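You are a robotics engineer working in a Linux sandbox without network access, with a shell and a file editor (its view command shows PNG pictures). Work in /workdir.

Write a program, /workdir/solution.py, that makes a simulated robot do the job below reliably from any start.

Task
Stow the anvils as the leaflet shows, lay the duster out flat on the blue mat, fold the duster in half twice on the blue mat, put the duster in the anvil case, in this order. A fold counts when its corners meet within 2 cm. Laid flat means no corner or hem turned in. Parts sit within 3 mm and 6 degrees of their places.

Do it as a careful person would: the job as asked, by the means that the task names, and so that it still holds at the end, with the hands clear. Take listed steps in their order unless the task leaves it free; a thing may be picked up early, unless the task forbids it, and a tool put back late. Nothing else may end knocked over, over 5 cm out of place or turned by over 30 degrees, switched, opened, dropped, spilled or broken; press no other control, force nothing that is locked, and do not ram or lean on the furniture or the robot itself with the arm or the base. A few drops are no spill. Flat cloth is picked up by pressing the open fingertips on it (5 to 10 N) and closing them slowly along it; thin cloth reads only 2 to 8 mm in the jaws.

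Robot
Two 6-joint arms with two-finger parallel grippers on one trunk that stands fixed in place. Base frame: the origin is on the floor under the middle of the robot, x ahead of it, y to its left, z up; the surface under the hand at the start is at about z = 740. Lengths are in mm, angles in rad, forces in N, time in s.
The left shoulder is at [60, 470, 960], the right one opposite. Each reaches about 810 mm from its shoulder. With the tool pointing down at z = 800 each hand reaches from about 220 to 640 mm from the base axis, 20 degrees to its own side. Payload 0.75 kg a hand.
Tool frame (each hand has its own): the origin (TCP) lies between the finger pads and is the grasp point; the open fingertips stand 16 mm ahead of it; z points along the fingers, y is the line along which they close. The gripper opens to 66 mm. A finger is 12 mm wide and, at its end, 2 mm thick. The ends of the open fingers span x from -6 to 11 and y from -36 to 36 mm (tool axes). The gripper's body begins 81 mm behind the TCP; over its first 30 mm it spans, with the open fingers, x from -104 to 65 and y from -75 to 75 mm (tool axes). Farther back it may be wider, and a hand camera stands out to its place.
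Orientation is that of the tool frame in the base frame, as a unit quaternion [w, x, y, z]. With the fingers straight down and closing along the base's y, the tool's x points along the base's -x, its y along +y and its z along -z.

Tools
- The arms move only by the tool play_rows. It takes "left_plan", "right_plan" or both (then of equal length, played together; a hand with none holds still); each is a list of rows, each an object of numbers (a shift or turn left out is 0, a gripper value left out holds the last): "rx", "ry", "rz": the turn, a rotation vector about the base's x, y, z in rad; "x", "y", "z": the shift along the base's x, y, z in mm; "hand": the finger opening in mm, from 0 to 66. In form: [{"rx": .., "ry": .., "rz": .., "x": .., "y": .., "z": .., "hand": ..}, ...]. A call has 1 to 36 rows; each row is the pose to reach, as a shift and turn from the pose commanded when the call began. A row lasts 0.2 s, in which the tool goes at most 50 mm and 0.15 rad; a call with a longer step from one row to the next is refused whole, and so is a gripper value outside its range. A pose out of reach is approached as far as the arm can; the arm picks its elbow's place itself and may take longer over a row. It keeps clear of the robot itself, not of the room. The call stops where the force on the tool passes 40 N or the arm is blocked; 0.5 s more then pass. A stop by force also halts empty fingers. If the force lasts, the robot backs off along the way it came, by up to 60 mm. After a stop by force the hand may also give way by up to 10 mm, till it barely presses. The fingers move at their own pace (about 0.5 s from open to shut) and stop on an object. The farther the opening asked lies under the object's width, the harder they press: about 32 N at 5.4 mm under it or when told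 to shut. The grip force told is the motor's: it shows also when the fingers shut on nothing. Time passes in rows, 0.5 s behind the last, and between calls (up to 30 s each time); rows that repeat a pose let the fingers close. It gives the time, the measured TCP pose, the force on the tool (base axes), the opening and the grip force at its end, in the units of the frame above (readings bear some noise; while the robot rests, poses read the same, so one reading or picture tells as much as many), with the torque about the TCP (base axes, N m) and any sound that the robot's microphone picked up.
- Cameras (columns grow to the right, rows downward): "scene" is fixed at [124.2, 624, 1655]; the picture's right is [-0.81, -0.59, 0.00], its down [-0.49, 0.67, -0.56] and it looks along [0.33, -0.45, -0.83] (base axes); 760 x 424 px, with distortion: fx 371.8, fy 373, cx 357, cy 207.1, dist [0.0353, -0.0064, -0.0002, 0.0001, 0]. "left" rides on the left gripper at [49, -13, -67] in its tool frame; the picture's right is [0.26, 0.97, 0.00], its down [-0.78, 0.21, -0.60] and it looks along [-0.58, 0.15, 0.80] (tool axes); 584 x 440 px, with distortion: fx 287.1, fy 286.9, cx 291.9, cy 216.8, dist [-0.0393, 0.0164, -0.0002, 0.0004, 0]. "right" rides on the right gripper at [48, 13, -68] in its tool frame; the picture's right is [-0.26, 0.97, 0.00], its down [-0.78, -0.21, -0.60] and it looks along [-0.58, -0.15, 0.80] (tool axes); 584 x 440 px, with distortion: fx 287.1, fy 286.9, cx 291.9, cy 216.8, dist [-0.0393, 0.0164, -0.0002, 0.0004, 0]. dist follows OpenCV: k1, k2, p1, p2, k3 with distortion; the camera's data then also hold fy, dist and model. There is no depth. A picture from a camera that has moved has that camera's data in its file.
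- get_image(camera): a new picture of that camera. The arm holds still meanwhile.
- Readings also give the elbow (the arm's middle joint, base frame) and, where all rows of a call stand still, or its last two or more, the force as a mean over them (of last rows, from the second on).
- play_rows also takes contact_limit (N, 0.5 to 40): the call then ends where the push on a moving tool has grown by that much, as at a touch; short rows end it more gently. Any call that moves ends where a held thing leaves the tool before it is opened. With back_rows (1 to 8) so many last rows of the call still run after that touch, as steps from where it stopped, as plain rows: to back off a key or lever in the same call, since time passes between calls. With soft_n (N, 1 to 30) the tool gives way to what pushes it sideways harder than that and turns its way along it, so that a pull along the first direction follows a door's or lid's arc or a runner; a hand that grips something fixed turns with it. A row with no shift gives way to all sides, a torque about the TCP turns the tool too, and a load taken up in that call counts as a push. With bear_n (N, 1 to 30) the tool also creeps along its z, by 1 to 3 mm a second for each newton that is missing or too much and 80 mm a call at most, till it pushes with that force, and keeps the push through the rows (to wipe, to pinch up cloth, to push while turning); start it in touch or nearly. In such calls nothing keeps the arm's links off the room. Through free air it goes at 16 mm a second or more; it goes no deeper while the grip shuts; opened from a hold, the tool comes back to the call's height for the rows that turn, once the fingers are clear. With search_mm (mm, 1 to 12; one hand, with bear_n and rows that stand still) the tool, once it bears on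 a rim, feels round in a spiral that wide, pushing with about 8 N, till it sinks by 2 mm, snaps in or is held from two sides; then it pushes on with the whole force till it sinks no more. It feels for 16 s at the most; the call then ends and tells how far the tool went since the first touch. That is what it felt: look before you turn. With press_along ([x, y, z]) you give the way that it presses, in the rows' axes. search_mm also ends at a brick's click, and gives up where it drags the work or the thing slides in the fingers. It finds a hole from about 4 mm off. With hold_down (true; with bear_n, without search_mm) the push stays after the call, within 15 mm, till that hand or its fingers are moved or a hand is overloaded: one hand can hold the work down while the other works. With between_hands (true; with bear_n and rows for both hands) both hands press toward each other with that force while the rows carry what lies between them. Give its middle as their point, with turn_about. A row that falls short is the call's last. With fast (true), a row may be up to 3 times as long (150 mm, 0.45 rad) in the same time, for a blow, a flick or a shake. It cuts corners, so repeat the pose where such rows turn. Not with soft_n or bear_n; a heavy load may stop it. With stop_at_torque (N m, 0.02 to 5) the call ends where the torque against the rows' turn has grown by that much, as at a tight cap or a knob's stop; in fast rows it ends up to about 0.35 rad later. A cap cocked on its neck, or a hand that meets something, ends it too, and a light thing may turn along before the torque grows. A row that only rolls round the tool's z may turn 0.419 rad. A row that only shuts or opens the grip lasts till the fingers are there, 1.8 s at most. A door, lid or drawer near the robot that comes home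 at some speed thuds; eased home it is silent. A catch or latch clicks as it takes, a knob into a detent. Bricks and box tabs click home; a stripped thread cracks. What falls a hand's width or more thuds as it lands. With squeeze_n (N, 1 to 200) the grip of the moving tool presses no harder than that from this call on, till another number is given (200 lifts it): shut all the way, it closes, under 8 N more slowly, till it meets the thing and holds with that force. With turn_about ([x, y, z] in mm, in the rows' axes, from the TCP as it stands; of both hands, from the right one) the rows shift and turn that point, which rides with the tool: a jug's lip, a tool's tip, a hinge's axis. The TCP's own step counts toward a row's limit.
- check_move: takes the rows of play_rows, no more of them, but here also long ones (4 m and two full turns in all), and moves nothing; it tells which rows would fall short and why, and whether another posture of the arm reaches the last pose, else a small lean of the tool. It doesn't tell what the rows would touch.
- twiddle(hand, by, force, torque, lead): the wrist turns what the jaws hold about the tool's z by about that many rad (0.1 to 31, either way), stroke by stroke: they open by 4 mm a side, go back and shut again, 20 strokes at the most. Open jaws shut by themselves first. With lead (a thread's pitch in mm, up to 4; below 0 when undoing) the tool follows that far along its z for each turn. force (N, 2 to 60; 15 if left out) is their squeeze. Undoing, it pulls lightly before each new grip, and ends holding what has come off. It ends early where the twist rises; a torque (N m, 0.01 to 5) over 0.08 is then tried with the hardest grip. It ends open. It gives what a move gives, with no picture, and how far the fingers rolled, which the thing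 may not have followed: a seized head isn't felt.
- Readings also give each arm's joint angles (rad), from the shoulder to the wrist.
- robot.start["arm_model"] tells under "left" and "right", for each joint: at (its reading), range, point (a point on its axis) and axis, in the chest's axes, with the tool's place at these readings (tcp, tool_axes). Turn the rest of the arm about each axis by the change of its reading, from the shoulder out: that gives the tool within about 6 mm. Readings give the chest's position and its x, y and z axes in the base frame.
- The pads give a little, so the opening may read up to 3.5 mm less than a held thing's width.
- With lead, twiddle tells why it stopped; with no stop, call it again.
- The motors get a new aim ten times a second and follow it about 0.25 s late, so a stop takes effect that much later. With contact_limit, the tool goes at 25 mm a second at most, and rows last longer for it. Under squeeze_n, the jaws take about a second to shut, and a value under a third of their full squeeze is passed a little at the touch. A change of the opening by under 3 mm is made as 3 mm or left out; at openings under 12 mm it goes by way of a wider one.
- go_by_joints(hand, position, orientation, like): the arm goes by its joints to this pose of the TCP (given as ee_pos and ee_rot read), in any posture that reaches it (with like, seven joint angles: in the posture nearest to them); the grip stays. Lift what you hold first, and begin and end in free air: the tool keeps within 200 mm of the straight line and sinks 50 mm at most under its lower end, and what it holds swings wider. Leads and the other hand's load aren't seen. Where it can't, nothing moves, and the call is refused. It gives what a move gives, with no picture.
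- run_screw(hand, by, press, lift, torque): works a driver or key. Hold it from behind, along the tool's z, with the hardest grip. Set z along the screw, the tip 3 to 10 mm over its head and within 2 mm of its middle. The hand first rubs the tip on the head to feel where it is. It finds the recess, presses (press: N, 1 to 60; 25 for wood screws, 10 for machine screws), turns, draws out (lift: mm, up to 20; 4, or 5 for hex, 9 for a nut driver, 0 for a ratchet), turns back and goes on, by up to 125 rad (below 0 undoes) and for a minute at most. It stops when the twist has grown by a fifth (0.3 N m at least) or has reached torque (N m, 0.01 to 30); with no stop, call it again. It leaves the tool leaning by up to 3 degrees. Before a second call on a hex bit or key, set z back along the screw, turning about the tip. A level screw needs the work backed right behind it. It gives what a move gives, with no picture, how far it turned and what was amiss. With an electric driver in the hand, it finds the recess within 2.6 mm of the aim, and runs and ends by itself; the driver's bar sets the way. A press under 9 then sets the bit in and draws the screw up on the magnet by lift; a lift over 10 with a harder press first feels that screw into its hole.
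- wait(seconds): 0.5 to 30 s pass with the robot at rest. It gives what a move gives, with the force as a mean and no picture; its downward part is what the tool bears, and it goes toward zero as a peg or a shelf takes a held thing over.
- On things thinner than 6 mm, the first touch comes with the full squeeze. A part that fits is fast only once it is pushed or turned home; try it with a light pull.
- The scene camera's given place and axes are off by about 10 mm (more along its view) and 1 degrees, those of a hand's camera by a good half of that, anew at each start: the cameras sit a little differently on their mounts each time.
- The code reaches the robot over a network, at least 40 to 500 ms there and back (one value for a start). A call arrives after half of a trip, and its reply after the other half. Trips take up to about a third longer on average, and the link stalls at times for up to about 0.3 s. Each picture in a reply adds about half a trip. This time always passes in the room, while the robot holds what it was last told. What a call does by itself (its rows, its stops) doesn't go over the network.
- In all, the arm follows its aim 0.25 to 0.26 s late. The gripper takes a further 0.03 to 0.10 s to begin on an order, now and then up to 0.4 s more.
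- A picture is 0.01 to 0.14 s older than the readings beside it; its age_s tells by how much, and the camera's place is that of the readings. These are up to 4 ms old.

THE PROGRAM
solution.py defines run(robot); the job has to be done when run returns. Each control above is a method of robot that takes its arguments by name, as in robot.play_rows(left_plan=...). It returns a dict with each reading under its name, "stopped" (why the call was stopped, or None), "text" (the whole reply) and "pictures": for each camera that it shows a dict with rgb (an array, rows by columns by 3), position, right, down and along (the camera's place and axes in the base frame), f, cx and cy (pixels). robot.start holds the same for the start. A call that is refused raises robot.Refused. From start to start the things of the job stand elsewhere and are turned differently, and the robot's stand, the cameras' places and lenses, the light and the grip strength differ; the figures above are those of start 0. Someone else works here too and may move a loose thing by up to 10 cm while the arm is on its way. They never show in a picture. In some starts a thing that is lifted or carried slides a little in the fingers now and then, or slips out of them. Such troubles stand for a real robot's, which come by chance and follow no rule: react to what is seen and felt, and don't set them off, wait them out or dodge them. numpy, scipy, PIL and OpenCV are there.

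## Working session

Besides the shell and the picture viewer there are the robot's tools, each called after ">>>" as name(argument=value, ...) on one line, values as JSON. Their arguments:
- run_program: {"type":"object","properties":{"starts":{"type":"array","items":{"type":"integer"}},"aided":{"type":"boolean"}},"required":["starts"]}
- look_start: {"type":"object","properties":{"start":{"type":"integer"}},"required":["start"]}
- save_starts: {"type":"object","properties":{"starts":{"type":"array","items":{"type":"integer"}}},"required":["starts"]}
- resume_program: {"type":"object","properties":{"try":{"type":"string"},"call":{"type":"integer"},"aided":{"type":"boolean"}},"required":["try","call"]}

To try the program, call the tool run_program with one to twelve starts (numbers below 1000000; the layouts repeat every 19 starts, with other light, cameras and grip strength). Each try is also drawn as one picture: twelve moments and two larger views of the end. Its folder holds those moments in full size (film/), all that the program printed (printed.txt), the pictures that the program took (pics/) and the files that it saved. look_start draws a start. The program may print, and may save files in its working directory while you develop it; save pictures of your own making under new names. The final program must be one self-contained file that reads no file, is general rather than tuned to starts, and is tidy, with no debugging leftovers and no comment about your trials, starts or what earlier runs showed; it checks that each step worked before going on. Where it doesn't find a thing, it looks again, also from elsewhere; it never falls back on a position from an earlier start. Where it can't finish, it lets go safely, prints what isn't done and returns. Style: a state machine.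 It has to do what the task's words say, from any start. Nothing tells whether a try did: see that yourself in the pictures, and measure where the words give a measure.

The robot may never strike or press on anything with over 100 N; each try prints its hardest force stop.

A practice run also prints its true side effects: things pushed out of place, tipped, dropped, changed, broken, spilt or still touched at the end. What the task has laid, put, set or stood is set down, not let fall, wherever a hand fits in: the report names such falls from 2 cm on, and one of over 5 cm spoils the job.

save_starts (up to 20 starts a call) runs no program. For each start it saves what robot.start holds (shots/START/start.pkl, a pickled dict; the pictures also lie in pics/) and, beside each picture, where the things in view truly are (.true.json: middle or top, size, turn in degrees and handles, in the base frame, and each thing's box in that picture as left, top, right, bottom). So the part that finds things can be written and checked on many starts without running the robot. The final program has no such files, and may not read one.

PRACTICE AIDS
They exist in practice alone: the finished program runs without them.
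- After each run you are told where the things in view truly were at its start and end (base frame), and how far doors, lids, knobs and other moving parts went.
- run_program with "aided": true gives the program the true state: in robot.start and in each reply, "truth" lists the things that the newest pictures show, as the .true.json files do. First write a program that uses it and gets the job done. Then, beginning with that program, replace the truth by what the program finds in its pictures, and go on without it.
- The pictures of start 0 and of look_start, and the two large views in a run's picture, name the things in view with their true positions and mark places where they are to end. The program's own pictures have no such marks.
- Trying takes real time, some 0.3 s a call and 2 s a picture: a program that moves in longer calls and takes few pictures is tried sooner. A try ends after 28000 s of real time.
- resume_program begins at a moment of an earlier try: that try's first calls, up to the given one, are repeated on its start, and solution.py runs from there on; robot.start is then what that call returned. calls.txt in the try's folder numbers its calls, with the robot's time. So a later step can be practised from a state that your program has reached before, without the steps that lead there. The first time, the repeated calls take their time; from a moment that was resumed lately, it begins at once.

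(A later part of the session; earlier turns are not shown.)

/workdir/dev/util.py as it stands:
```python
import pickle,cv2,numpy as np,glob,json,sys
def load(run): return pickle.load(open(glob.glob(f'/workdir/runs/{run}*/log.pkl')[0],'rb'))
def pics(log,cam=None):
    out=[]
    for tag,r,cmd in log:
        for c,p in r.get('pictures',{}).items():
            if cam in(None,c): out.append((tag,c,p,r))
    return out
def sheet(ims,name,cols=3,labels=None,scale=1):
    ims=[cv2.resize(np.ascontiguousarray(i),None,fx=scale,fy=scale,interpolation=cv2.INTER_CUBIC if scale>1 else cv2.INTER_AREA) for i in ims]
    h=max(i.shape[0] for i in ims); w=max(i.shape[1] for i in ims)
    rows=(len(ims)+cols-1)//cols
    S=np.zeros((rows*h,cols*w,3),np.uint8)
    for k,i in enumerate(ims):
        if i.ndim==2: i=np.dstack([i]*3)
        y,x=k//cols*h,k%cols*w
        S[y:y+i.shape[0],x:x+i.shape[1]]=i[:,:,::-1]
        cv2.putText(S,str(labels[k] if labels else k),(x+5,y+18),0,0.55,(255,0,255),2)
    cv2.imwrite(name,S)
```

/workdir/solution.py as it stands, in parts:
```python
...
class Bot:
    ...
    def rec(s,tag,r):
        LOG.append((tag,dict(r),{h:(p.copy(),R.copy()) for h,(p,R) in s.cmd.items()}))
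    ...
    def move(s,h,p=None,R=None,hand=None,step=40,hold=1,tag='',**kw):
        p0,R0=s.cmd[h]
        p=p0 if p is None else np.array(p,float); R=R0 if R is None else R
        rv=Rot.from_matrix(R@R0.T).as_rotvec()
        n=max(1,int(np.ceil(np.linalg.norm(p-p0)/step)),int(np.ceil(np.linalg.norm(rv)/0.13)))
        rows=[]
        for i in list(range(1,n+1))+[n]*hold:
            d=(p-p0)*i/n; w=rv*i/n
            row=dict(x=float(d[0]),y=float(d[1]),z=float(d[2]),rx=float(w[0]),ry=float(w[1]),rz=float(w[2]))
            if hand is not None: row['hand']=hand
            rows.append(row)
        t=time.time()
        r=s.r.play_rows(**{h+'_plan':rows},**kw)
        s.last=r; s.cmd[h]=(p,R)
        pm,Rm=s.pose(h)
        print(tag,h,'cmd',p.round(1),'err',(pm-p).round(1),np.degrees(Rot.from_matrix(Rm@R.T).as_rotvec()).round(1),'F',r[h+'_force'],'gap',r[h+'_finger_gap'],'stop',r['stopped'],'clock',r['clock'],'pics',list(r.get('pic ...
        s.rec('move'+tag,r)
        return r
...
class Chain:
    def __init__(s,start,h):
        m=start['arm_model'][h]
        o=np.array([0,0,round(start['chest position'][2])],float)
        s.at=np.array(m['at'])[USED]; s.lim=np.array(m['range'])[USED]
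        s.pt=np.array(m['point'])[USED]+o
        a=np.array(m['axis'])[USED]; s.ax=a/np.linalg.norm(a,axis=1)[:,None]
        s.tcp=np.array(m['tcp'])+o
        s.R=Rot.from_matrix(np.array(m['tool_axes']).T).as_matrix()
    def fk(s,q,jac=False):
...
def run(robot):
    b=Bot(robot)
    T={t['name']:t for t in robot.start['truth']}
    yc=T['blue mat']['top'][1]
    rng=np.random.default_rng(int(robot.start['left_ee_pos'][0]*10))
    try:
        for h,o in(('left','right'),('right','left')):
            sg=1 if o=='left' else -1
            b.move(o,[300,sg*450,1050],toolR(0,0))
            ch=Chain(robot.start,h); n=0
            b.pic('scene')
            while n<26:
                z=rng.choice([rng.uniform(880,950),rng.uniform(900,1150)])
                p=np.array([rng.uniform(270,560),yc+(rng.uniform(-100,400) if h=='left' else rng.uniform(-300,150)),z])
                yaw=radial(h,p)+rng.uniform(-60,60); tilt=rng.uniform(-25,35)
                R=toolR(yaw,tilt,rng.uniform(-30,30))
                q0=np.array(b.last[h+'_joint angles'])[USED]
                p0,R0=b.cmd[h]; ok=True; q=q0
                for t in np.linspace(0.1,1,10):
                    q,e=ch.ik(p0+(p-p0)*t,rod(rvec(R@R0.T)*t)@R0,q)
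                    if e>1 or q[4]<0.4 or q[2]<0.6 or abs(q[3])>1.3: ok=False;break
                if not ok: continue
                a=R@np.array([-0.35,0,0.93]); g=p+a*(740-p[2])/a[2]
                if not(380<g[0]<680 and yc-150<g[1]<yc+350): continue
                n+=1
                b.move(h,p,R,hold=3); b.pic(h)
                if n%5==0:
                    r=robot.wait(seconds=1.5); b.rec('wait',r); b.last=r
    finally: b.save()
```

```bash
cd /workdir; mkdir -p src; cat > src/10_head.py <<'E'
"""Stow four anvils in their case, lay the duster flat, fold it twice and put it in the case.

The job is a state machine (class Job). Under it lie:
  View         one picture of a hand camera, with its colours sorted into classes
  Arm          kinematics of one arm, with its errors, sag and friction
  Calibration  a Kalman filter for the arms' errors and the places of mat and case
  Rig          moving and looking
Lengths are in mm, angles in rad, forces in N; places are in the base frame.
"""

import cv2
import numpy as np
from scipy import ndimage
from scipy.spatial.transform import Rotation

SIDES = ("left", "right")
DEG = np.pi / 180
UP = np.array([0.0, 0.0, 1.0])

# The gripper, in its tool frame.
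OPEN = 66.0
TIP = np.array([4.0, 0.0, 16.0])

# The bench and the things on it. The case's own x runs from its front wall to its holes.
BENCH = 740.0
MAT_HALF = 200.0
MAT_TOP = BENCH + 2.0
CASE_BACK, CASE_HALF = 138.0, 104.0
CASE_WALL = 8.0
BLOCK_FRONT = 58.0
BLOCK_TOP = BENCH + 40.0
WALL_TOP = BENCH + 36.0
FELT_TOP = BENCH + 8.0
HOLE_X, HOLE_RADIUS = 100.0, 9.8
HOLE_Y = {"flat": 75.0, "vee": 22.0, "ball": -28.0, "spot": -76.0}

# Colour classes of a picture, as bits.
PALE, BLUE, WOOD, FELT, YELLOW, DARK, LIT = 1, 2, 4, 8, 16, 32, 64


class GiveUp(Exception):
    """The job can't be finished."""


# ---------------------------------------------------------------- geometry


def turn(vector):
    """The rotation matrix of a rotation vector."""
    return cv2.Rodrigues(np.asarray(vector, float))[0]


def turn_of(matrix):
    """The rotation vector of a rotation matrix."""
    return Rotation.from_matrix(matrix).as_rotvec()


def unit(vector):
    return vector / (np.linalg.norm(vector, axis=-1, keepdims=True) + 1e-12)


def length(vector):
    return np.linalg.norm(vector, axis=-1)


def heading(vector):
    return float(np.arctan2(vector[1], vector[0]))


def toward(angle):
    return np.array([np.cos(angle), np.sin(angle), 0.0])


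def wrap(angle, period=2 * np.pi):
    return (angle + period / 2) % period - period / 2


def at_height(point, z):
    return np.array([point[0], point[1], z], float)


def tool_axes(yaw, tilt=0.0, roll=0.0):
    """Fingers down, swung out by tilt toward the heading yaw, then rolled about themselves."""
    down = np.diag([-1.0, 1.0, -1.0])
    return turn(UP * yaw) @ turn([0, -tilt, 0]) @ down @ turn([0, 0, roll])


def to_base(place, points):
    """Points of a thing's own frame in the base frame; place is its x, y and yaw."""
    return np.asarray(points, float) @ turn(UP * place[2]).T + at_height(place, 0)


def to_own(place, points):
    return (np.asarray(points, float) - at_height(place, 0)) @ turn(UP * place[2])


E
cat > src/20_view.py <<'E'
# ---------------------------------------------------------------- pictures


def sample(image, pixels, mode=cv2.INTER_LINEAR):
    """An image's values at a two-dimensional array of pixels."""
    pixels = np.clip(pixels, -999, 2999).astype(np.float32)
    return cv2.remap(image, pixels[..., 0], pixels[..., 1], mode)


def weights(misses, spread):
    """Least-squares weights that fade for outliers and allow for neighbours that err alike."""
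    return 0.25 / spread**2 / (1 + (misses / (1.8 * spread)) ** 2) ** 2


class Edges:
    """Points on a model's edges, with the colour classes on their left and right."""

    def __init__(self):
        self.points = np.zeros((0, 3))
        self.ways = np.zeros((0, 3))
        self.inner = np.zeros(0, np.uint8)
        self.outer = np.zeros(0, np.uint8)

    def add(self, points, ways, inner, outer):
        self.points = np.vstack([self.points, points])
        self.ways = np.vstack([self.ways, np.broadcast_to(ways, points.shape)])
        self.inner = np.r_[self.inner, np.full(len(points), inner, np.uint8)]
        self.outer = np.r_[self.outer, np.full(len(points), outer, np.uint8)]

    def add_line(self, start, end, inner, outer, step=8.0, margin=4.0):
        start, end = np.asarray(start, float), np.asarray(end, float)
        way = unit(end - start)
        count = int(length(end - start) / step)
        self.add(np.linspace(start + way * margin, end - way * margin, count), way, inner, outer)


class View:
    """An undistorted picture, its colours taken relative to the bench top's, and its camera."""

    def __init__(self, picture, white=None):
        self.focal = np.array([picture["f"], picture.get("fy", picture["f"])])
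        self.centre = np.array([picture["cx"], picture["cy"]])
        self.size = np.array(picture["rgb"].shape[1::-1])
        lens = np.vstack([np.c_[np.diag(self.focal), self.centre], [0, 0, 1]])
        maps = cv2.initUndistortRectifyMap(
            lens, np.array(picture.get("dist", np.zeros(5))), None, lens, self.size, cv2.CV_32FC1
        )
        rgb = cv2.remap(picture["rgb"], *maps, cv2.INTER_LINEAR, borderMode=cv2.BORDER_REPLICATE)
        self.place = np.array(picture["position"], float)
        self.axes = turn(turn_of(np.c_[picture["right"], picture["down"], picture["along"]]))
        self.pixels = np.dstack(np.meshgrid(*map(np.arange, self.size))).astype(float)
        self.fingers = np.zeros(rgb.shape[:2], bool)
        self.tool = None

        sharp = rgb.astype(np.float32) + 4
        soft = cv2.GaussianBlur(sharp, (0, 0), 1.0)
        self.white = self.bench_colour(soft) if white is None else white
        self.colour = sharp / self.white
        soft /= self.white
        self.red = red = np.log(soft[..., 0] / soft[..., 1])
        self.blue = blue = np.log(soft[..., 2] / soft[..., 1])
        self.light = light = soft.max(axis=2)
        self.classes = np.zeros(light.shape, np.uint8)
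        for bit, mask in (
            (PALE, (abs(red) < 0.1) & (abs(blue) < 0.16) & (light > 0.45)),
            (BLUE, (red < -0.2) & (blue > 0.26) & (light > 0.35)),
            (WOOD, (red > 0.14) & (blue < -0.12) & (blue > -2.2 * red) & (light > 0.15)),
            (FELT, (red < -0.11) & (blue < 0.15) & (blue > -0.25) & (light > 0.15) & (light < 0.8)),
            (YELLOW, (blue < -0.3) & (blue < -2.4 * red) & (red > -0.1) & (light > 0.35)),
            (DARK, light < 0.36),
            (LIT, light >= 0.36),
        ):
            self.classes[mask] |= bit

    def bench_colour(self, rgb):
        """The colour of the palest large surface where the bench is."""
        ground = self.ground(self.pixels, BENCH)
        near = (length(ground - at_height(self.place, BENCH)) < 450) & (ground[..., 0] < 700)
        colours = rgb[near] if near.sum() > 5000 else rgb.reshape(-1, 3)
        paleness = colours.min(axis=1)
        return np.median(colours[paleness > 0.8 * np.percentile(paleness, 97)], axis=0)

    def has(self, bits):
        return (self.classes & bits) > 0

    def project(self, points):
        own = (np.asarray(points, float) - self.place) @ self.axes
        pixels = own[..., :2] / np.maximum(own[..., 2:], 1.0) * self.focal + self.centre
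        return np.where(own[..., 2:] > 15, pixels, -999.0)

    def ground(self, pixels, z):
        """Where the rays through pixels meet the level z."""
        flat = (np.asarray(pixels, float) - self.centre) / self.focal
        rays = flat @ self.axes[:, :2].T + self.axes[:, 2]
        return self.place + rays * (z - self.place[2]) / np.minimum(rays[..., 2:], -1e-3)

    def shows(self, pixels, margin=4):
        """Which pixels lie in the picture and off the fingers."""
        inside = ((pixels > margin) & (pixels < self.size - 1 - margin)).all(axis=-1)
        column, row = np.moveaxis(np.clip(pixels, 0, self.size - 1).round().astype(int), -1, 0)
        return inside & ~self.fingers[row, column]

    def slopes(self, points, normals):
        """How far each point's pixel goes along its normal for a shift of the point."""
        own = (points - self.place) @ self.axes
        scaled = normals * self.focal / own[:, 2:]
        return np.c_[scaled, -(scaled * own[:, :2]).sum(axis=1) / own[:, 2]] @ self.axes.T

    def find(self, edges, reach):
        """Seek the edges across their way: which were found, their pixels and their normals."""
        pixels = self.project(edges.points)
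        along = unit(self.project(edges.points + edges.ways) - pixels)
        normals = np.c_[-along[:, 1], along[:, 0]]
        steps = np.arange(-reach - 4, reach + 5)
        lines = pixels[:, None] + normals[:, None] * steps[:, None]
        classes = sample(self.classes, lines, cv2.INTER_NEAREST)
        colours = sample(self.colour, lines)

        def beside(values, by):
            return values[:, 4 + by : len(steps) - 4 + by]

        inner = beside(classes, -3) & edges.inner[:, None] > 0
        if reach <= 8:
            shade = beside(colours, -3)[..., 0] < 0.62 * beside(colours, 3)[..., 0]
            inner |= (edges.inner == 0)[:, None] & shade
        outer = classes & edges.outer[:, None] > 0
        change = unit(beside(colours, 3) - beside(colours, -3))
        steepness = ((beside(colours, 1) - beside(colours, -1)) * change).sum(axis=2)
        fits = inner & beside(outer, 3) & beside(outer, 4) & self.shows(beside(lines, 0))
        steepness[~fits] = 0
        best = steepness.argmax(axis=1)
        each = np.arange(len(best))
        window = colours[each[:, None], best[:, None] + np.arange(1, 8)]
        rise = np.maximum(np.diff((window * change[each, best][:, None]).sum(axis=2)), 0) ** 2
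        shift = best - reach + rise @ np.arange(-2.5, 3) / (rise.sum(axis=1) + 1e-9)
        found = steepness[each, best] > 0.02
        return found, (pixels + normals * shift[:, None])[found], normals[found]

    def misses(self, points, pixels, normals):
        """Misses of found edges, their slopes by the points and by the camera's shift and turn."""
        slopes = self.slopes(points, normals)
        misses = ((pixels - self.project(points)) * normals).sum(axis=1)
        return misses, slopes, -np.c_[slopes, np.cross(points - self.place, slopes)]


def finger_edges(gap):
    """The outline of the fingers as their camera sees it, in the tool frame."""
    edges = Edges()
    for sign in (-1, 1):
        for line in (
            [(-17.0, 4.25, -30.0), (-1.0, 0.0, 16.0)],
            [(-1.0, 0.0, 16.0), (9.0, 0.0, 15.9)],
            [(8.8, 2.0, 16.0), (16.3, 16.9, -20.0)],
        ):
            ends = ((np.array(line) + [0, gap / 2, 0]) * [1, sign, 1])[::-sign]
            edges.add_line(*ends, DARK, LIT, step=1.5, margin=2.0)
    return edges


def finger_mask(view, gap):
    """The pixels that the fingers hide."""
    corners = np.array(
        [(-1, 0, 16), (9, 0, 16), (9, 2, 16), (-1, 2, 16), (-38, 10, -90), (19.5, 23, -35),
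         (19.5, 4.7, -35), (-38, 45, -90), (12, 45, -60)], float
    )  # fmt: skip
    place, axes = view.tool
    mask = np.zeros(view.light.shape, np.uint8)
    for sign in (-1, 1):
        pixels = view.project(((corners + [0, gap / 2, 0]) * [1, sign, 1]) @ axes.T + place)
        pixels = pixels[pixels[:, 0] != -999]
        cv2.fillConvexPoly(mask, cv2.convexHull(pixels.round().astype(np.int32)), 1)
    return cv2.dilate(mask, np.ones((9, 9), np.uint8)) > 0


def sides_of(front, back, half):
    corners = [(front, -half), (back, -half), (back, half), (front, half)]
    return list(zip(corners, corners[1:] + corners[:1]))


def faces(side, eye):
    """Whether a rectangle's side turns its outside to the eye."""
    (x0, y0), (x1, y1) = side
    return (y1 - y0) * (eye[0] - x0) > (x1 - x0) * (eye[1] - y0)


def mat_edges(eye):
    """The mat's outline as seen from the eye, both in the mat's frame."""
    edges = Edges()
    for side in sides_of(-MAT_HALF, MAT_HALF, MAT_HALF):
        z = BENCH if faces(side, eye) else MAT_TOP
        edges.add_line((*side[0], z), (*side[1], z), BLUE, PALE)
    return edges


def case_edges(eye, holes):
    """The outlines of the case, its felt and its empty holes, in the case's frame."""
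    edges = Edges()
    tray = sides_of(-CASE_BACK, BLOCK_FRONT, CASE_HALF)
    block = sides_of(BLOCK_FRONT, CASE_BACK, CASE_HALF)
    for sides, top in ((tray[:1] + tray[2:], WALL_TOP), (block[:3], BLOCK_TOP)):
        for side in sides:
            z = BENCH if faces(side, eye) else top
            edges.add_line((*side[0], z), (*side[1], z), WOOD, PALE | BLUE)
    rim = sides_of(CASE_WALL - CASE_BACK, BLOCK_FRONT, CASE_HALF - CASE_WALL)
    felt = sides_of(CASE_WALL - CASE_BACK + 1.3, BLOCK_FRONT - 2.4, CASE_HALF - CASE_WALL - 1.2)
    for side, low, top in zip(rim, felt, (WALL_TOP, BLOCK_TOP, WALL_TOP, WALL_TOP)):
        side, z = (side, top) if faces(side, eye) else (low, FELT_TOP)
        edges.add_line((*side[0], z), (*side[1], z), FELT, WOOD)
    ring = np.array([toward(angle) for angle in np.arange(20) * np.pi / 10])
    for name in holes:
        centre = (HOLE_X, HOLE_Y[name], BLOCK_TOP - 1)
        edges.add(centre + ring * HOLE_RADIUS, np.cross(UP, ring), 0, WOOD)
    return edges


def locate(views, parts):
    """The rough x, y and yaw of a thing made of coloured boxes, and how well it matches.

    Each part is a colour class, a height and the box's front, back and half width.
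    """
    cell = 6.0
    grid = np.dstack(np.meshgrid(np.arange(-600, 600, cell), np.arange(-600, 600, cell), [0.0]))
    best = (0.0, None)
    for yaw in np.arange(-30, 31, 5) * DEG:
        ground = to_base((450, 100, yaw), grid)
        score = np.zeros(grid.shape[:2])
        for bit, z, front, back, half in parts:
            votes = np.zeros(grid.shape[:2], np.float32)
            for view in views:
                seen = sample(view.classes, view.project(ground + UP * z), cv2.INTER_NEAREST)
                votes += 1.0 * (seen & bit > 0) - 1.0 * (seen & (PALE | BLUE | WOOD) & ~bit > 0)
            box = (round((back - front) / cell), round(2 * half / cell))
            score += np.roll(cv2.blur(votes, box), -round((front + back) / 2 / cell), axis=1)
        score *= (1 - 0.15 * abs(yaw)) / len(parts)
        if score.max() > best[0]:
            best = (score.max(), np.r_[ground.reshape(-1, 3)[score.argmax(), :2], yaw])
    return best[1], best[0]


E
cat > src/30_arm.py <<'E'
# ---------------------------------------------------------------- the arms


class Arm:
    """One arm's kinematics, as read and as it truly is."""

    JOINTS = [0, 1, 3, 4, 5, 6]
    # Spread of the errors: joint zeros, tool shift and turn, base shift and turn, two links.
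    SPREAD = np.r_[
        0.01, 0.01, 0.01, 0.045, 0.045, 0.05, [1.0] * 3, [0.005] * 3,
        6.0, 4.0, 4.0, 0.006, 0.008, 0.01, 0.8, 0.8,
    ]  # fmt: skip
    # How far each joint gives under gravity (rad per N m), and how far friction makes it trail.
    SAG = np.array([0.0, 3.0, 2.0, 8.0, 8.0, 0.0]) * 1e-3
    DRAG = np.array([1.5, 13.0, 6.5, 3.0, 3.0, 3.0]) * 1e-3
    DRAG_BY_LOAD = np.array([0.0, 0.0, 0.0, 0.0, 0.0, 0.0]) * 1e-3

    def __init__(self, side, start, errors):
        model = start["arm_model"][side]
        chest = np.round(start["chest position"])
        self.side = side
        self.errors = errors
        self.zero = np.array(model["at"])[self.JOINTS]
        self.limits = np.array(model["range"])[self.JOINTS]
        self.pivots = np.array(model["point"])[self.JOINTS] + chest
        self.axles = unit(np.array(model["axis"])[self.JOINTS])
        self.tcp = np.array(model["tcp"]) + chest
        self.tool = turn(turn_of(np.array(model["tool_axes"]).T))
        self.shoulder = self.pivots[1]
        self.read(start)
        self.lose_aim()

    def read(self, reply):
        self.joints = np.array(reply[self.side + "_joint angles"])[self.JOINTS]
        self.force = np.array(reply[self.side + "_force"])
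        self.gap = reply[self.side + "_finger_gap"]

    def lose_aim(self):
        """Reckon the commanded pose from the readings, when no call has told it."""
        self.goal = self.joints.copy()
        self.way = np.zeros(6)
        self.trim = np.zeros(6)
        self.aim = self.chain(self.joints - self.SAG * self.gravity(self.joints))[:2]
        self.aim_known = False

    def chain(self, joints):
        """The tool's place and axes and each joint's pivot and axle, without errors."""
        axes, shift, pivots, axles = np.eye(3), np.zeros(3), [], []
        for pivot, axle, angle in zip(self.pivots, self.axles, joints - self.zero):
            pivots.append(axes @ pivot + shift)
            axles.append(axes @ axle)
            axes = axes @ turn(axle * angle)
            shift = pivots[-1] - axes @ pivot
        return axes @ self.tcp + shift, axes @ self.tool, np.array(pivots), np.array(axles)

    def true_chain(self, joints):
        errors = self.errors
        place, axes, pivots, axles = self.chain(joints + errors[:6])
        links = unit(pivots[[2, 4]] - pivots[[1, 2]])
        place = place + errors[18:20] @ links + axes @ errors[6:9]
        lean = turn(errors[15:18])
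        shift = self.shoulder + errors[12:15] - lean @ self.shoulder
        axes = lean @ axes @ turn(errors[9:12])
        return lean @ place + shift, axes, pivots @ lean.T + shift, axles @ lean.T

    def pose(self, joints=None):
        """Where the tool truly is, at the present or at given readings."""
        return self.true_chain(self.joints if joints is None else joints)[:2]

    def tip(self):
        place, axes = self.pose()
        return place + axes @ TIP

    def error_slopes(self, point):
        """How each error shifts a point that rides on the tool, and turns the tool."""
        place, axes, pivots, axles = self.true_chain(self.joints)

        def about(ways, centre):
            return np.c_[np.cross(ways, point - centre), ways]

        def along(ways):
            return np.c_[ways, np.zeros_like(ways)]

        links = unit(pivots[[2, 4]] - pivots[[1, 2]])
        return np.vstack(
            [about(axles, pivots), along(axes.T), about(axes.T, place), along(np.eye(3)),
             about(np.eye(3), self.shoulder), along(links)]
        ).T  # fmt: skip

    def bearing(self, point):
        return heading(np.asarray(point)[:2] - self.shoulder[:2])

    def distance(self, point):
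        return length(np.asarray(point)[:2] - self.shoulder[:2])

    def solve(self, place, axes, seed=None):
        """The readings at which the tool truly has this pose, or None if it is out of reach."""
        if seed is None:
            swing = self.bearing(place)
            roll = wrap(heading(np.cross(axes[:, 1], UP)) - swing)
            sign = self.axles[0, 2]
            seed = [sign * swing, 0.4, 1.5, 0.0, 1.1, -sign * roll]
        joints = np.array(seed, float)
        for _ in range(40):
            here, now, pivots, axles = self.true_chain(joints)
            miss = np.r_[place - here, 250 * turn_of(axes @ now.T)]
            if length(miss) < 0.03:
                return joints
            slopes = np.c_[np.cross(axles, here - pivots), 250 * axles]
            step = np.linalg.solve(slopes @ slopes.T + 20 * np.eye(6), slopes @ miss)
            joints += step * min(1.0, 0.35 / abs(step).max())
            joints = np.clip(joints, self.limits[:, 0] + 0.06, self.limits[:, 1] - 0.06)
        return None

    @staticmethod
    def at_ease(joints):
        """Whether a posture keeps clear of the stretched elbow and the straight wrist."""
        return joints is not None and joints[2] > 0.55 and joints[4] > 0.25 and abs(joints[3]) < 2.2

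    def gravity(self, joints):
        """The torque of the arm's weight on each joint, in N m."""
        place, axes, pivots, axles = self.chain(joints)
        centres = np.array(
            [pivots[1], 0.3 * pivots[1] + 0.7 * pivots[2], pivots[2:4].mean(axis=0),
             pivots[3:5].mean(axis=0), pivots[4:6].mean(axis=0), place - axes @ [12, 0, 105]]
        )  # fmt: skip
        pull = -9.81e-3 * np.array([0.0, 0.8, 0.33, 0.41, 0.12, 0.6])
        levers = [pull[j:] @ (centres[j:] - pivots[j]) for j in range(6)]
        return (np.cross(levers, UP) * axles).sum(axis=1)

    def command(self, joints):
        """Make these readings the goal; the pose to command leads it by sag and friction."""
        self.way = np.clip(self.way + (joints - self.goal) / 0.001, -1, 1)
        self.goal = joints
        load = self.gravity(joints)
        lead = (self.DRAG + self.DRAG_BY_LOAD * abs(load)) * self.way - self.SAG * load
        return self.chain(joints + lead + self.trim)[:2]


class Calibration:
    """Learns the arms' errors and the places of mat and case from the edges in each picture."""

    def __init__(self, start):
        size = len(Arm.SPREAD)
        self.state = np.zeros(2 * size + 6)
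        self.part = {"left": slice(0, size), "right": slice(size, 2 * size)}
        self.part.update(mat=slice(2 * size, 2 * size + 3), case=slice(2 * size + 3, None))
        self.spread = np.diag(np.r_[Arm.SPREAD, Arm.SPREAD, np.ones(6)] ** 2)
        self.arms = {side: Arm(side, start, self.state[self.part[side]]) for side in SIDES}
        self.mat = self.state[self.part["mat"]]
        self.case = self.state[self.part["case"]]
        self.empty_holes = list(HOLE_Y)
        self.mounts = {}

    def set_place(self, name, place):
        """Begin anew with a rough place of the mat or the case."""
        part = self.part[name]
        self.state[part] = place
        self.spread[part, :] = self.spread[:, part] = 0
        self.spread[part, part] = np.diag([20.0, 20.0, 0.06]) ** 2

    def fit_mount(self, side, view):
        """Find how the camera sits on its gripper, from the open fingers in its picture."""
        arm = self.arms[side]
        tcp, axes = arm.chain(arm.joints)[:2]
        told = view.place, view.axes
        place = view.place = axes.T @ (view.place - tcp)
        axes = view.axes = axes.T @ view.axes
        prior = np.diag(np.r_[[5.0] * 3, [0.007] * 3] ** -2.0)
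        edges = finger_edges(arm.gap)
        for reach, spread in ((60, 20), (25, 6), (10, 2), (4, 0.8), (3, 0.5)):
            found, pixels, normals = view.find(edges, reach)
            for _ in range(5):
                misses, _, slopes = view.misses(edges.points[found], pixels, normals)
                weighted = slopes.T * weights(misses, spread)
                off = np.r_[view.place - place, turn_of(view.axes @ axes.T)]
                step = np.linalg.solve(weighted @ slopes + prior, weighted @ misses - prior @ off)
                view.place, view.axes = view.place + step[:3], turn(step[3:]) @ view.axes
        share = (abs(misses) < 0.7).sum() / len(found)
        if side not in self.mounts or share > self.mounts[side][2]:
            self.mounts[side] = (view.place, view.axes, share)
        view.place, view.axes = told

    def set_camera(self, side, view, slack=np.zeros(6)):
        """Give a view its camera's and its tool's true pose."""
        offset, mount, _ = self.mounts[side]
        place, axes = self.arms[side].pose()
        view.place = place + axes @ offset + slack[:3]
        axes = turn(slack[3:]) @ axes
        view.axes = axes @ mount
        view.tool = (view.place - axes @ offset, axes)

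    def landmarks(self, view):
        """The edges of mat and case in the base frame, by the name of the thing."""
        for name, place in (("mat", self.mat), ("case", self.case)):
            eye = to_own(place, view.place)
            edges = mat_edges(eye) if name == "mat" else case_edges(eye, self.empty_holes)
            own = edges.points
            edges.points, edges.ways = to_base(place, own), to_base((0, 0, place[2]), edges.ways)
            yield name, own, edges

    def update(self, side, view):
        """Fit the state to a picture, coarse to fine; returns how many edge points match."""
        arm, size = self.arms[side], len(self.state)
        self.set_camera(side, view)
        view.fingers |= finger_mask(view, arm.gap)
        before = np.r_[self.state, np.zeros(6)]
        spread = np.diag(np.r_[np.zeros(size), [0.5] * 3, [0.0015] * 3] ** 2)
        spread[:size, :size] = self.spread
        spread[self.part[side], self.part[side]] += np.diag(0.01 * Arm.SPREAD) ** 2
        prior = np.linalg.inv(spread)
        slack = np.zeros(6)
        for reach, blur in ((50, 14), (25, 5), (8, 2), (4, 0.8), (3, 0.6)):
            matches = []
            for name, own, edges in self.landmarks(view):
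                found, pixels, normals = view.find(edges, reach)
                matches.append((self.part[name], own[found], pixels, normals))
            for _ in range(4):
                rows, misses = [], []
                by_errors = arm.error_slopes(view.place)
                for part, own, pixels, normals in matches:
                    place = self.state[part]
                    points = to_base(place, own)
                    miss, by_point, by_camera = view.misses(points, pixels, normals)
                    row = np.zeros((len(miss), size))
                    row[:, self.part[side]] = by_camera @ by_errors
                    swing = np.cross(points - at_height(place, 0), by_point)[:, 2]
                    row[:, part] = np.c_[by_point[:, :2], swing]
                    rows.append(np.c_[row, by_camera])
                    misses.append(miss)
                rows, misses = np.vstack(rows), np.concatenate(misses)
                weighted = rows.T * weights(misses, blur)
                sureness = weighted @ rows + prior
                off = np.r_[self.state, slack] - before
                step = np.linalg.solve(sureness, weighted @ misses - prior @ off)
                self.state += step[:size]
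                slack += step[size:]
                self.set_camera(side, view, slack)
        matched = int((abs(misses) < 1.0).sum())
        if matched >= 25:
            self.spread = np.linalg.inv(sureness)[:size, :size]
        else:
            self.state[:] = before[:size]
            self.set_camera(side, view)
        return matched


E
cat > src/40_rig.py <<'E'
class Rig:
    """Moves the hands to true poses and takes calibrated pictures."""

    def __init__(self, robot):
        self.robot = robot
        self.calibration = Calibration(robot.start)
        self.arms = self.calibration.arms
        self.white = {}

    def picture(self, camera):
        view = View(self.robot.get_image(camera=camera)["pictures"][camera], self.white.get(camera))
        self.white[camera] = view.white
        return view

    def look(self, arm):
        view = self.picture(arm.side)
        view.matched = self.calibration.update(arm.side, view)
        return view

    def take(self, reply):
        for arm in self.arms.values():
            arm.read(reply)
        return reply

    def wait(self, seconds):
        self.take(self.robot.wait(seconds=seconds))

    def play(self, paths, gaps=None, **options):
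        """Play equally long lists of joint readings, by arm; returns whether they ran through."""
        count = len(next(iter(paths.values())))
        for first in range(0, count, 36):
            plans, aims = {}, {}
            for arm, path in paths.items():
                rows = plans[arm.side + "_plan"] = []
                for index in range(first, min(count, first + 36)):
                    place, axes = aims[arm] = arm.command(path[index])
                    change = np.r_[place - arm.aim[0], turn_of(axes @ arm.aim[1].T)]
                    rows.append(dict(zip(("x", "y", "z", "rx", "ry", "rz"), change.tolist())))
                    if gaps is not None:
                        rows[-1]["hand"] = float(np.broadcast_to(gaps, count)[index])
            reply = self.take(self.robot.play_rows(**plans, **options))
            if reply["stopped"] or "out of reach" in reply["text"]:
                for arm in paths:
                    arm.lose_aim()
                return False
            for arm in paths:
                arm.aim = aims[arm]
        return True

    @staticmethod
    def shares(rows):
        """How much of a move is done after each row: steady, then easing to a stop."""
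        steps = np.r_[np.ones(max(0, int(np.ceil(rows - 1.0)))), 0.65, 0.3, 0.1]
        return np.cumsum(steps) / steps.sum()

    def swing(self, goals, gap=None):
        """Go to joint readings, by arm, with all joints turning evenly."""
        rows = 0.0
        for arm, joints in goals.items():
            poses = [arm.pose(between) for between in np.linspace(arm.goal, joints, 9)]
            for (here, now), (there, then) in zip(poses, poses[1:]):
                rows = max(rows, 8 * length(there - here) / 38, 8 * length(turn_of(then @ now.T)) / 0.12)
        shares = np.r_[0.3 / max(rows, 1.0) * 0.6, self.shares(rows)]
        paths = {arm: arm.goal + np.outer(shares, goals[arm] - arm.goal) for arm in goals}
        return self.play(paths, gap)

    def line(self, goals, gap=None, step=20.0, **options):
        """Go straight to true poses, by arm, by at most step a row."""
        starts = {arm: arm.pose(arm.goal) for arm in goals}
        turns = {arm: turn_of(goals[arm][1] @ starts[arm][1].T) for arm in goals}
        rows = max(
            max(length(goals[arm][0] - starts[arm][0]) / step, length(turns[arm]) / 0.08)
            for arm in goals
        )
        poses = {
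            arm: [(place + (goals[arm][0] - place) * share, turn(turns[arm] * share) @ axes)
                  for share in self.shares(rows)]
            for arm, (place, axes) in starts.items()
        }  # fmt: skip
        return self.follow(poses, gap, **options)

    def follow(self, poses, gaps=None, **options):
        """Play equally long lists of true poses, by arm."""
        paths = {}
        for arm in poses:
            path = [arm.goal]
            for pose in poses[arm]:
                path.append(arm.solve(*pose, seed=path[-1]))
                if path[-1] is None:
                    raise GiveUp(f"a pose is out of the {arm.side} arm's reach")
            paths[arm] = path[1:]
        return self.play(paths, gaps, **options)

    def settle(self, goals, within=0.8, tries=3):
        """Work off what the joints still lack of true poses close by."""
        for _ in range(tries):
            paths = {}
            for arm, (place, axes) in goals.items():
                joints = arm.solve(place, axes, seed=arm.goal)
                if joints is None or length(arm.pose()[0] - place) < within:
                    continue
                arm.trim += np.clip(arm.goal - arm.joints, -0.02, 0.02)
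                lack = joints - arm.joints
                arm.way = np.where(abs(lack) > 0.001, np.sign(lack), arm.way)
                arm.goal = joints
                paths[arm] = [joints]
            if not paths or not self.play(paths):
                break

    def grip(self, arms, gaps, **options):
        """Move only the fingers, one opening a row."""
        return self.play({arm: [arm.goal] * len(gaps) for arm in arms}, gaps, **options)

    def take_aim(self, arm, joints):
        """Go to readings in free air by an absolute command, so that the command is known."""
        arm.trim[:] = 0
        place, axes = arm.command(joints)
        reply = self.robot.go_by_joints(
            hand=arm.side,
            position=place.tolist(),
            orientation=np.roll(Rotation.from_matrix(axes).as_quat(), 1).tolist(),
            like=np.insert(joints, 2, 0.0).tolist(),
        )
        arm.aim, arm.aim_known = (place, axes), True
        if self.take(reply)["stopped"]:
            arm.lose_aim()


E
cat > dev/rec.py <<'E'


import pickle, time, traceback
np.set_printoptions(suppress=True, linewidth=200, precision=1)
TRACE = open('trace.txt', 'w')
def note(*a): print(*a, file=TRACE, flush=True)
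class Recorder:
    def __init__(s, robot):
        s._r = robot; s.start = robot.start; s.Refused = robot.Refused; s.last = robot.start
        s.log = [('start', s.pack(robot.start), {})]; s.extra = {}; s.things = {}; s.keep(robot.start)
    def keep(s, r):
        for t in r.get('truth') or []: s.things[t['name']] = t
    def pack(s, r):
        r = dict(r)
        r['pictures'] = {c: {**p, 'rgb': cv2.imencode('.png', p['rgb'])[1]} for c, p in r.get('pictures', {}).items()}
        return r
    def __getattr__(s, name):
        def call(**kw):
            r = getattr(s._r, name)(**kw); s.last = r; s.keep(r)
            s.log.append((name, s.pack(r), kw))
            odd = [l for l in r['text'].split('\n') if not l.startswith(('left_', 'right_', 'chest', 'clock', 'taken')) and 'joints allow' not in l]
            if odd or r['stopped']: note('  [%d]' % (len(s.log) - 1), name, r['stopped'], odd)
            return r
        return call
    def n(s): return len(s.log) - 1
    def save(s):
        pickle.dump(s.log, open('log.pkl', 'wb')); pickle.dump(s.extra, open('extra.pkl', 'wb'))
REC = None
_update = Calibration.update
def _update2(self, side, view, *a, **k):
    m = _update(self, side, view, *a, **k)
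    REC.extra[REC.n()] = dict(side=side, place=view.place, axes=view.axes, tool=view.tool, white=view.white, gap=self.arms[side].gap, matched=m,
                              state=self.state.copy(), spread=self.spread.copy(), mounts=dict(self.mounts), joints=self.arms[side].joints.copy(), holes=list(self.empty_holes),
                              arms={s: dict(aim=a.aim, goal=a.goal.copy(), way=a.way.copy(), trim=a.trim.copy(), aim_known=a.aim_known) for s, a in self.arms.items()})
    return m
Calibration.update = _update2
def run(robot):
    global REC
    REC = Recorder(robot); t = time.time()
    try: main(REC)
    except Exception: note(traceback.format_exc()); print(traceback.format_exc()[-600:])
    finally: REC.save(); print('real %.0f s, cpu %.0f s' % (time.time() - t, time.process_time()))
E
cat > dev/setup.py <<'E'

def setup(robot):
    rig = Rig(robot); cal = rig.calibration
    views = []
    for c in ('left', 'right', 'scene'):
        v = View(robot.start['pictures'][c]); rig.white[c] = v.white; views.append(v)
        if c != 'scene': cal.fit_mount(c, v)
    mat, s1 = locate(views, [(BLUE, MAT_TOP, -MAT_HALF, MAT_HALF, MAT_HALF)])
    case, s2 = locate(views, [(FELT, FELT_TOP, -130, 56, 95), (WOOD, BLOCK_TOP, BLOCK_FRONT, CASE_BACK, CASE_HALF)])
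    note('rough', mat * [1, 1, 57], s1, case * [1, 1, 57], s2, [m[2] for m in cal.mounts.values()])
    cal.set_place('mat', mat); cal.set_place('case', case)
    for c, v in zip(SIDES, views): note(c, cal.update(c, v), cal.mat * [1, 1, 57], cal.case * [1, 1, 57])
    return rig
E
cat > dev/e4.py <<'E'
def main(robot):
    rig = setup(robot); cal = rig.calibration
    L, R = rig.arms['left'], rig.arms['right']
    rng = np.random.default_rng(1)
    data = []
    for arm in (L, R):
        rig.take_aim(arm, arm.solve(np.array([330, 300 * np.sign(arm.shoulder[1]), 1050.]), tool_axes(0)))
        note('aim', (arm.joints - arm.goal) * 1000, robot.last['clock'], rig.look(arm).matched)
    for arm in (L, R):
        home = arm.goal
        for dist, tilt in ((300, 0), (420, 10), (540, 20), (620, 30), (700, 42)):
            b = arm.bearing((480, cal.mat[1] + (100 if arm is L else -50)))
            p = at_height(arm.shoulder + toward(b) * dist, 880); A = tool_axes(b + 0.2, tilt * DEG)
            rig.swing({arm: arm.solve(p, A)}); v = rig.look(arm)
            note(arm.side, dist, 'swing', arm.pose()[0] - p, v.matched, cal.mat * [1, 1, 57], cal.case * [1, 1, 57])
            for k in range(10):
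                d = rng.normal(size=3) * 12; g = (p + d, turn(rng.normal(size=3) * 0.04) @ A)
                q0 = arm.goal
                rig.line({arm: g}, step=10)
                data.append((arm.side, arm.goal - q0, arm.way.copy(), arm.gravity(arm.goal), arm.joints - arm.goal - arm.trim))
                e = arm.pose()[0] - g[0]
                if k >= 8:
                    es = []
                    for t in range(3): rig.settle({arm: g}, within=0.3, tries=1); es.append(arm.pose()[0] - g[0])
                    note('    ', e, *es, arm.trim * 1000); arm.trim[:] = 0
        rig.swing({arm: home})
    robot.extra['data'] = data
E
cat > mk.sh <<'E'
#!/bin/bash
cd /workdir; cat src/*.py dev/rec.py "$@" > solution.py
E
chmod +x mk.sh; ./mk.sh dev/setup.py dev/e4.py; cat > tmp/t1.py <<'E'
import os,pickle,time,json; os.chdir('/workdir/tmp')
exec(open('/workdir/solution.py').read())
note=lambda *a: print(*a) if a[0] in('rough','right') else 0
class Fake: Refused=Exception
for s in range(0,19):
    f=Fake(); f.start=pickle.load(open(f'../shots/{s}/start.pkl','rb')); REC=Recorder(f); t=time.time(); setup(REC); print(s,json.load(open(f'../shots/{s}/pics/000_scene.true.json'))['things'][5]['top'],round(time.time()-t,1))
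E
python3 tmp/t1.py
```

```text
Traceback (most recent call last):
  File "/workdir/tmp/t1.py", line 6, in <module>
    f=Fake(); f.start=pickle.load(open(f'../shots/{s}/start.pkl','rb')); REC=Recorder(f); t=time.time(); setup(REC); print(s,json.load(open(f'../shots/{s}/pics/000_scene.true.json'))['things'][5]['top'],round(time.time()-t,1))
                                                                                                         ~~~~~^^^^^
  File "<string>", line 760, in setup
  File "<string>", line 327, in locate
OverflowError: Python integer -3 out of bounds for uint8
```

```bash
cd /workdir; sed -i 's/(seen \& (PALE | BLUE | WOOD) \& ~bit > 0)/(seen \& ((PALE | BLUE | WOOD) \& ~bit) > 0)/' src/20_view.py; ./mk.sh dev/setup.py dev/e4.py; sed -i "s/note=lambda.*/note=lambda *a: print(*[np.round(x,2) if not isinstance(x,str) else x for x in a],end=' ') if a[0] in('rough','right') else 0/" tmp/t1.py; python3 tmp/t1.py
```

```text
rough [474.  40.   0.] 0.84 [534. 364.   0.] 1.54 [0.9 0.9] right 137 [488.   23.5   1.2] [521.5 344.9   1.2] 0 [485.0, 25.0, 742.0] 0.4
rough [474. -20.   0.] 1.16 [522. 328.   0.] 1.52 [0.9 1. ] right 205 [488.3 -31.4   0.8] [523.6 289.7   0.8] 1 [485.0, -25.0, 742.0] 0.4
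rough [474. -26.   0.] 1.47 [522. 268.   0.] 1.03 [0.9 0.9] right 159 [480.2 -23.    0.5] [517.6 297.9   0.5] 2 [485.0, -25.0, 742.0] 0.4
rough [480.  76.   0.] 1.48 [528. 394.   0.] 1.35 [0.6 1. ] right 100 [480.2  69.6  -1.4] [521.  390.7  -1. ] 3 [485.0, 75.0, 742.0] 0.4
rough [462. -26.   0.] 1.35 [510. 292.   0.] 1.26 [0.9 1. ] right 157 [477.8 -29.2  -0.7] [522.  290.5  -0.8] 4 [485.0, -25.0, 742.0] 0.4
rough [ 474. -140.    0.] 1.31 [516. 190.   0.] 1.12 [0.9 1. ] right 140 [ 485.1 -125.3   -0.3] [527.1 195.   -0.3] 5 [485.0, -125.0, 742.0] 0.4
rough [ 462. -128.    0.] 1.75 [505.1 179.5  -5. ] 1.18 [1. 1.] right 120 [ 481.2 -129.5   -1.4] [529.5 189.9  -1.4] 6 [485.0, -125.0, 742.0] 0.4
rough [456.  16.   0.] 1.56 [504.2 306.1  -5. ] 1.1 [0.8 1. ] right 75 [466.5 -31.   -2.3] [519.6 286.7  -2.9] 7 [485.0, -25.0, 742.0] 0.4
rough [ 468. -104.    0.] 1.52 [516. 220.   0.] 1.54 [0.9 1. ] right 96 [ 490.4 -119.     1.4] [523.3 202.5   1.5] 8 [485.0, -125.0, 742.0] 0.4
rough [474. -38.   0.] 1.38 [539.5 296.9  -5. ] 1.04 [0.9 0.9] right 142 [483.2 -32.9  -1.1] [529.4 286.7  -1.1] 9 [485.0, -25.0, 742.0] 0.4
rough [510. -38.   0.] 0.91 [498. 309.   5.] 0.9 [0.9 1. ] right 153 [482.3 -18.2   0.9] [517.2 302.9   0.9] 10 [485.0, -25.0, 742.0] 0.4
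rough [480.  34.   0.] 1.5 [-138. -488.    0.] 0.89 [0.8 1. ] right 98 [483.2  30.2   2.1] [-138. -488.    0.] 11 [485.0, 25.0, 742.0] 0.4
rough [ 480. -122.    0.] 1.75 [522. 226.   0.] 1.42 [0.9 1. ] right 155 [ 491.7 -122.     1.4] [524.2 199.4   1.4] 12 [485.0, -125.0, 742.0] 0.4
rough [468. -74.   0.] 1.76 [505.4 251.8  -5. ] 0.98 [0.9 1. ] right 154 [479.3 -76.5  -1.5] [528.2 242.9  -1.5] 13 [485.0, -75.0, 742.0] 0.4
rough [ 486. -122.    0.] 1.72 [504. 196.   0.] 0.86 [1. 1.] right 102 [ 484.8 -124.    -0.5] [527.4 196.3  -0.5] 14 [485.0, -125.0, 742.0] 0.4
rough [504. -32.   0.] 1.9 [534. 292.   0.] 1.35 [0.9 1. ] right 154 [486.5 -26.2  -0.6] [529.5 294.3  -0.5] 15 [485.0, -25.0, 742.0] 0.4
rough [480. -14.   0.] 1.74 [534.6 309.4  -5. ] 1.24 [1. 1.] right 137 [488.  -25.6  -0.2] [529.2 294.9  -0.1] 16 [485.0, -25.0, 742.0] 0.4
rough [486. -20.   0.] 1.45 [534. 310.   0.] 1.25 [1. 1.] right 178 [488.2 -21.9   1. ] [522.7 299.2   1.1] 17 [485.0, -25.0, 742.0] 0.4
rough [474.  -2.   0.] 2.03 [529.6 321.9  -5. ] 1.21 [1.  0.9] right 143 [483.6 -29.6  -0.2] [524.8 290.9  -0.2] 18 [485.0, -25.0, 742.0] 0.4
```

```bash
cd /workdir; python3 - <<'E'
s=open('src/20_view.py').read()
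s=s.replace("score = np.zeros(grid.shape[:2])","score = (ground[..., 0] > 300) * (1 - 0.15 * abs(yaw))")
s=s.replace("""            score += np.roll(cv2.blur(votes, box), -round((front + back) / 2 / cell), axis=1)
        score *= (1 - 0.15 * abs(yaw)) / len(parts)
""","""            votes = np.roll(cv2.blur(votes, box), -round((front + back) / 2 / cell), axis=1)
            score *= np.maximum(votes, 0) ** (1 / len(parts))
""")
open('src/20_view.py','w').write(s)
E
./mk.sh dev/setup.py dev/e4.py; python3 tmp/t1.py | sed -n 12p; cat >> dev/util.py <<'E'
def load(run):
    L=pickle.load(open((glob.glob(f'/workdir/runs/{run}/log.pkl') or glob.glob(f'/workdir/runs/{run}*/log.pkl'))[0],'rb'))
    for tag,r,kw in L:
        for p in r.get('pictures',{}).values():
            if p['rgb'].ndim<3: p['rgb']=cv2.imdecode(p['rgb'],1)
    return L
def extra(run): return pickle.load(open((glob.glob(f'/workdir/runs/{run}/extra.pkl') or glob.glob(f'/workdir/runs/{run}*/extra.pkl'))[0],'rb'))
E
```

```text
rough [480.  34.   0.] 1.5 [522. 334.   0.] 0.55 [0.8 1. ] right 116 [484.8  27.9   0.5] [523.2 349.1   0.8] 11 [485.0, 25.0, 742.0] 0.4
```

>>> run_program(starts=[3,6], aided=true)

```text
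start 3: the program ran to its end; ended at 264 s after 186 calls; force stops 0; side effects: none; picture: runs/006_start3/film.png
truly, at the start (base frame, mm): flat anvil middle [303.0, 350.0, 760.0], turned -96.0 degrees; vee anvil middle [337.0, 555.0, 763.0], turned -157.0 degrees; ball anvil middle [510.0, 568.0, 765.0], turned 74.0 degrees; spot anvil middle [321.0, 433.0, 767.0], turned -15.0 degrees; duster middle [546.0, -207.0, 741.0], its own corners [[472.0, -396.0, 723.0], [729.0, -286.0, 742.0], [618.0, -25.0, 743.0], [361.0, -139.0, 741.0]], 100% lying open; blue mat top [485.0, 75.0, 742.0], turned -90.0 degrees; anvil case top [488.0, 395.0, 748.0], turned -90.0 degrees; anvil case middle [525.0, 395.0, 760.0], turned -90.0 degrees
truly, at the end (base frame, mm): flat anvil middle [303.0, 350.0, 760.0], turned -96.0 degrees; vee anvil middle [337.0, 555.0, 763.0], turned -157.0 degrees; ball anvil middle [510.0, 568.0, 765.0], turned 74.0 degrees; spot anvil middle [321.0, 433.0, 767.0], turned -15.0 degrees; duster middle [546.0, -207.0, 741.0], its own corners [[472.0, -396.0, 723.0], [729.0, -286.0, 742.0], [618.0, -25.0, 743.0], [361.0, -139.0, 741.0]], 100% lying open; blue mat top [485.0, 75.0, 742.0], turned -90.0 degrees; anvil case top [488.0, 395.0, 748.0], turned -90.0 degrees; anvil case middle [525.0, 395.0, 760.0], turned -90.0 degrees
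real 288 s, cpu 2 s

start 6: the program ran to its end; ended at 234 s after 184 calls; force stops 0; side effects: none; picture: runs/006_start6/film.png
truly, at the start (base frame, mm): flat anvil middle [343.0, 164.0, 760.0], turned -93.0 degrees; vee anvil middle [349.0, 400.0, 763.0], turned 170.0 degrees; ball anvil middle [328.0, 241.0, 765.0], turned -102.0 degrees; spot anvil middle [299.0, 110.0, 767.0], turned -85.0 degrees; duster middle [524.0, -404.0, 741.0], its own corners [[336.0, -491.0, 741.0], [600.0, -587.0, 734.0], [702.0, -324.0, 741.0], [439.0, -227.0, 743.0]], 100% lying open; blue mat top [485.0, -125.0, 742.0], turned -90.0 degrees; anvil case top [488.0, 195.0, 748.0], turned -90.0 degrees; anvil case middle [525.0, 195.0, 760.0], turned -90.0 degrees
truly, at the end (base frame, mm): flat anvil middle [343.0, 164.0, 760.0], turned -93.0 degrees; vee anvil middle [349.0, 400.0, 763.0], turned 170.0 degrees; ball anvil middle [328.0, 241.0, 765.0], turned -102.0 degrees; spot anvil middle [299.0, 110.0, 767.0], turned -85.0 degrees; duster middle [524.0, -404.0, 741.0], its own corners [[336.0, -491.0, 741.0], [600.0, -587.0, 734.0], [702.0, -324.0, 741.0], [439.0, -227.0, 743.0]], 100% lying open; blue mat top [485.0, -125.0, 742.0], turned -90.0 degrees; anvil case top [488.0, 195.0, 748.0], turned -90.0 degrees; anvil case middle [525.0, 195.0, 760.0], turned -90.0 degrees
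real 264 s, cpu 2 s
```

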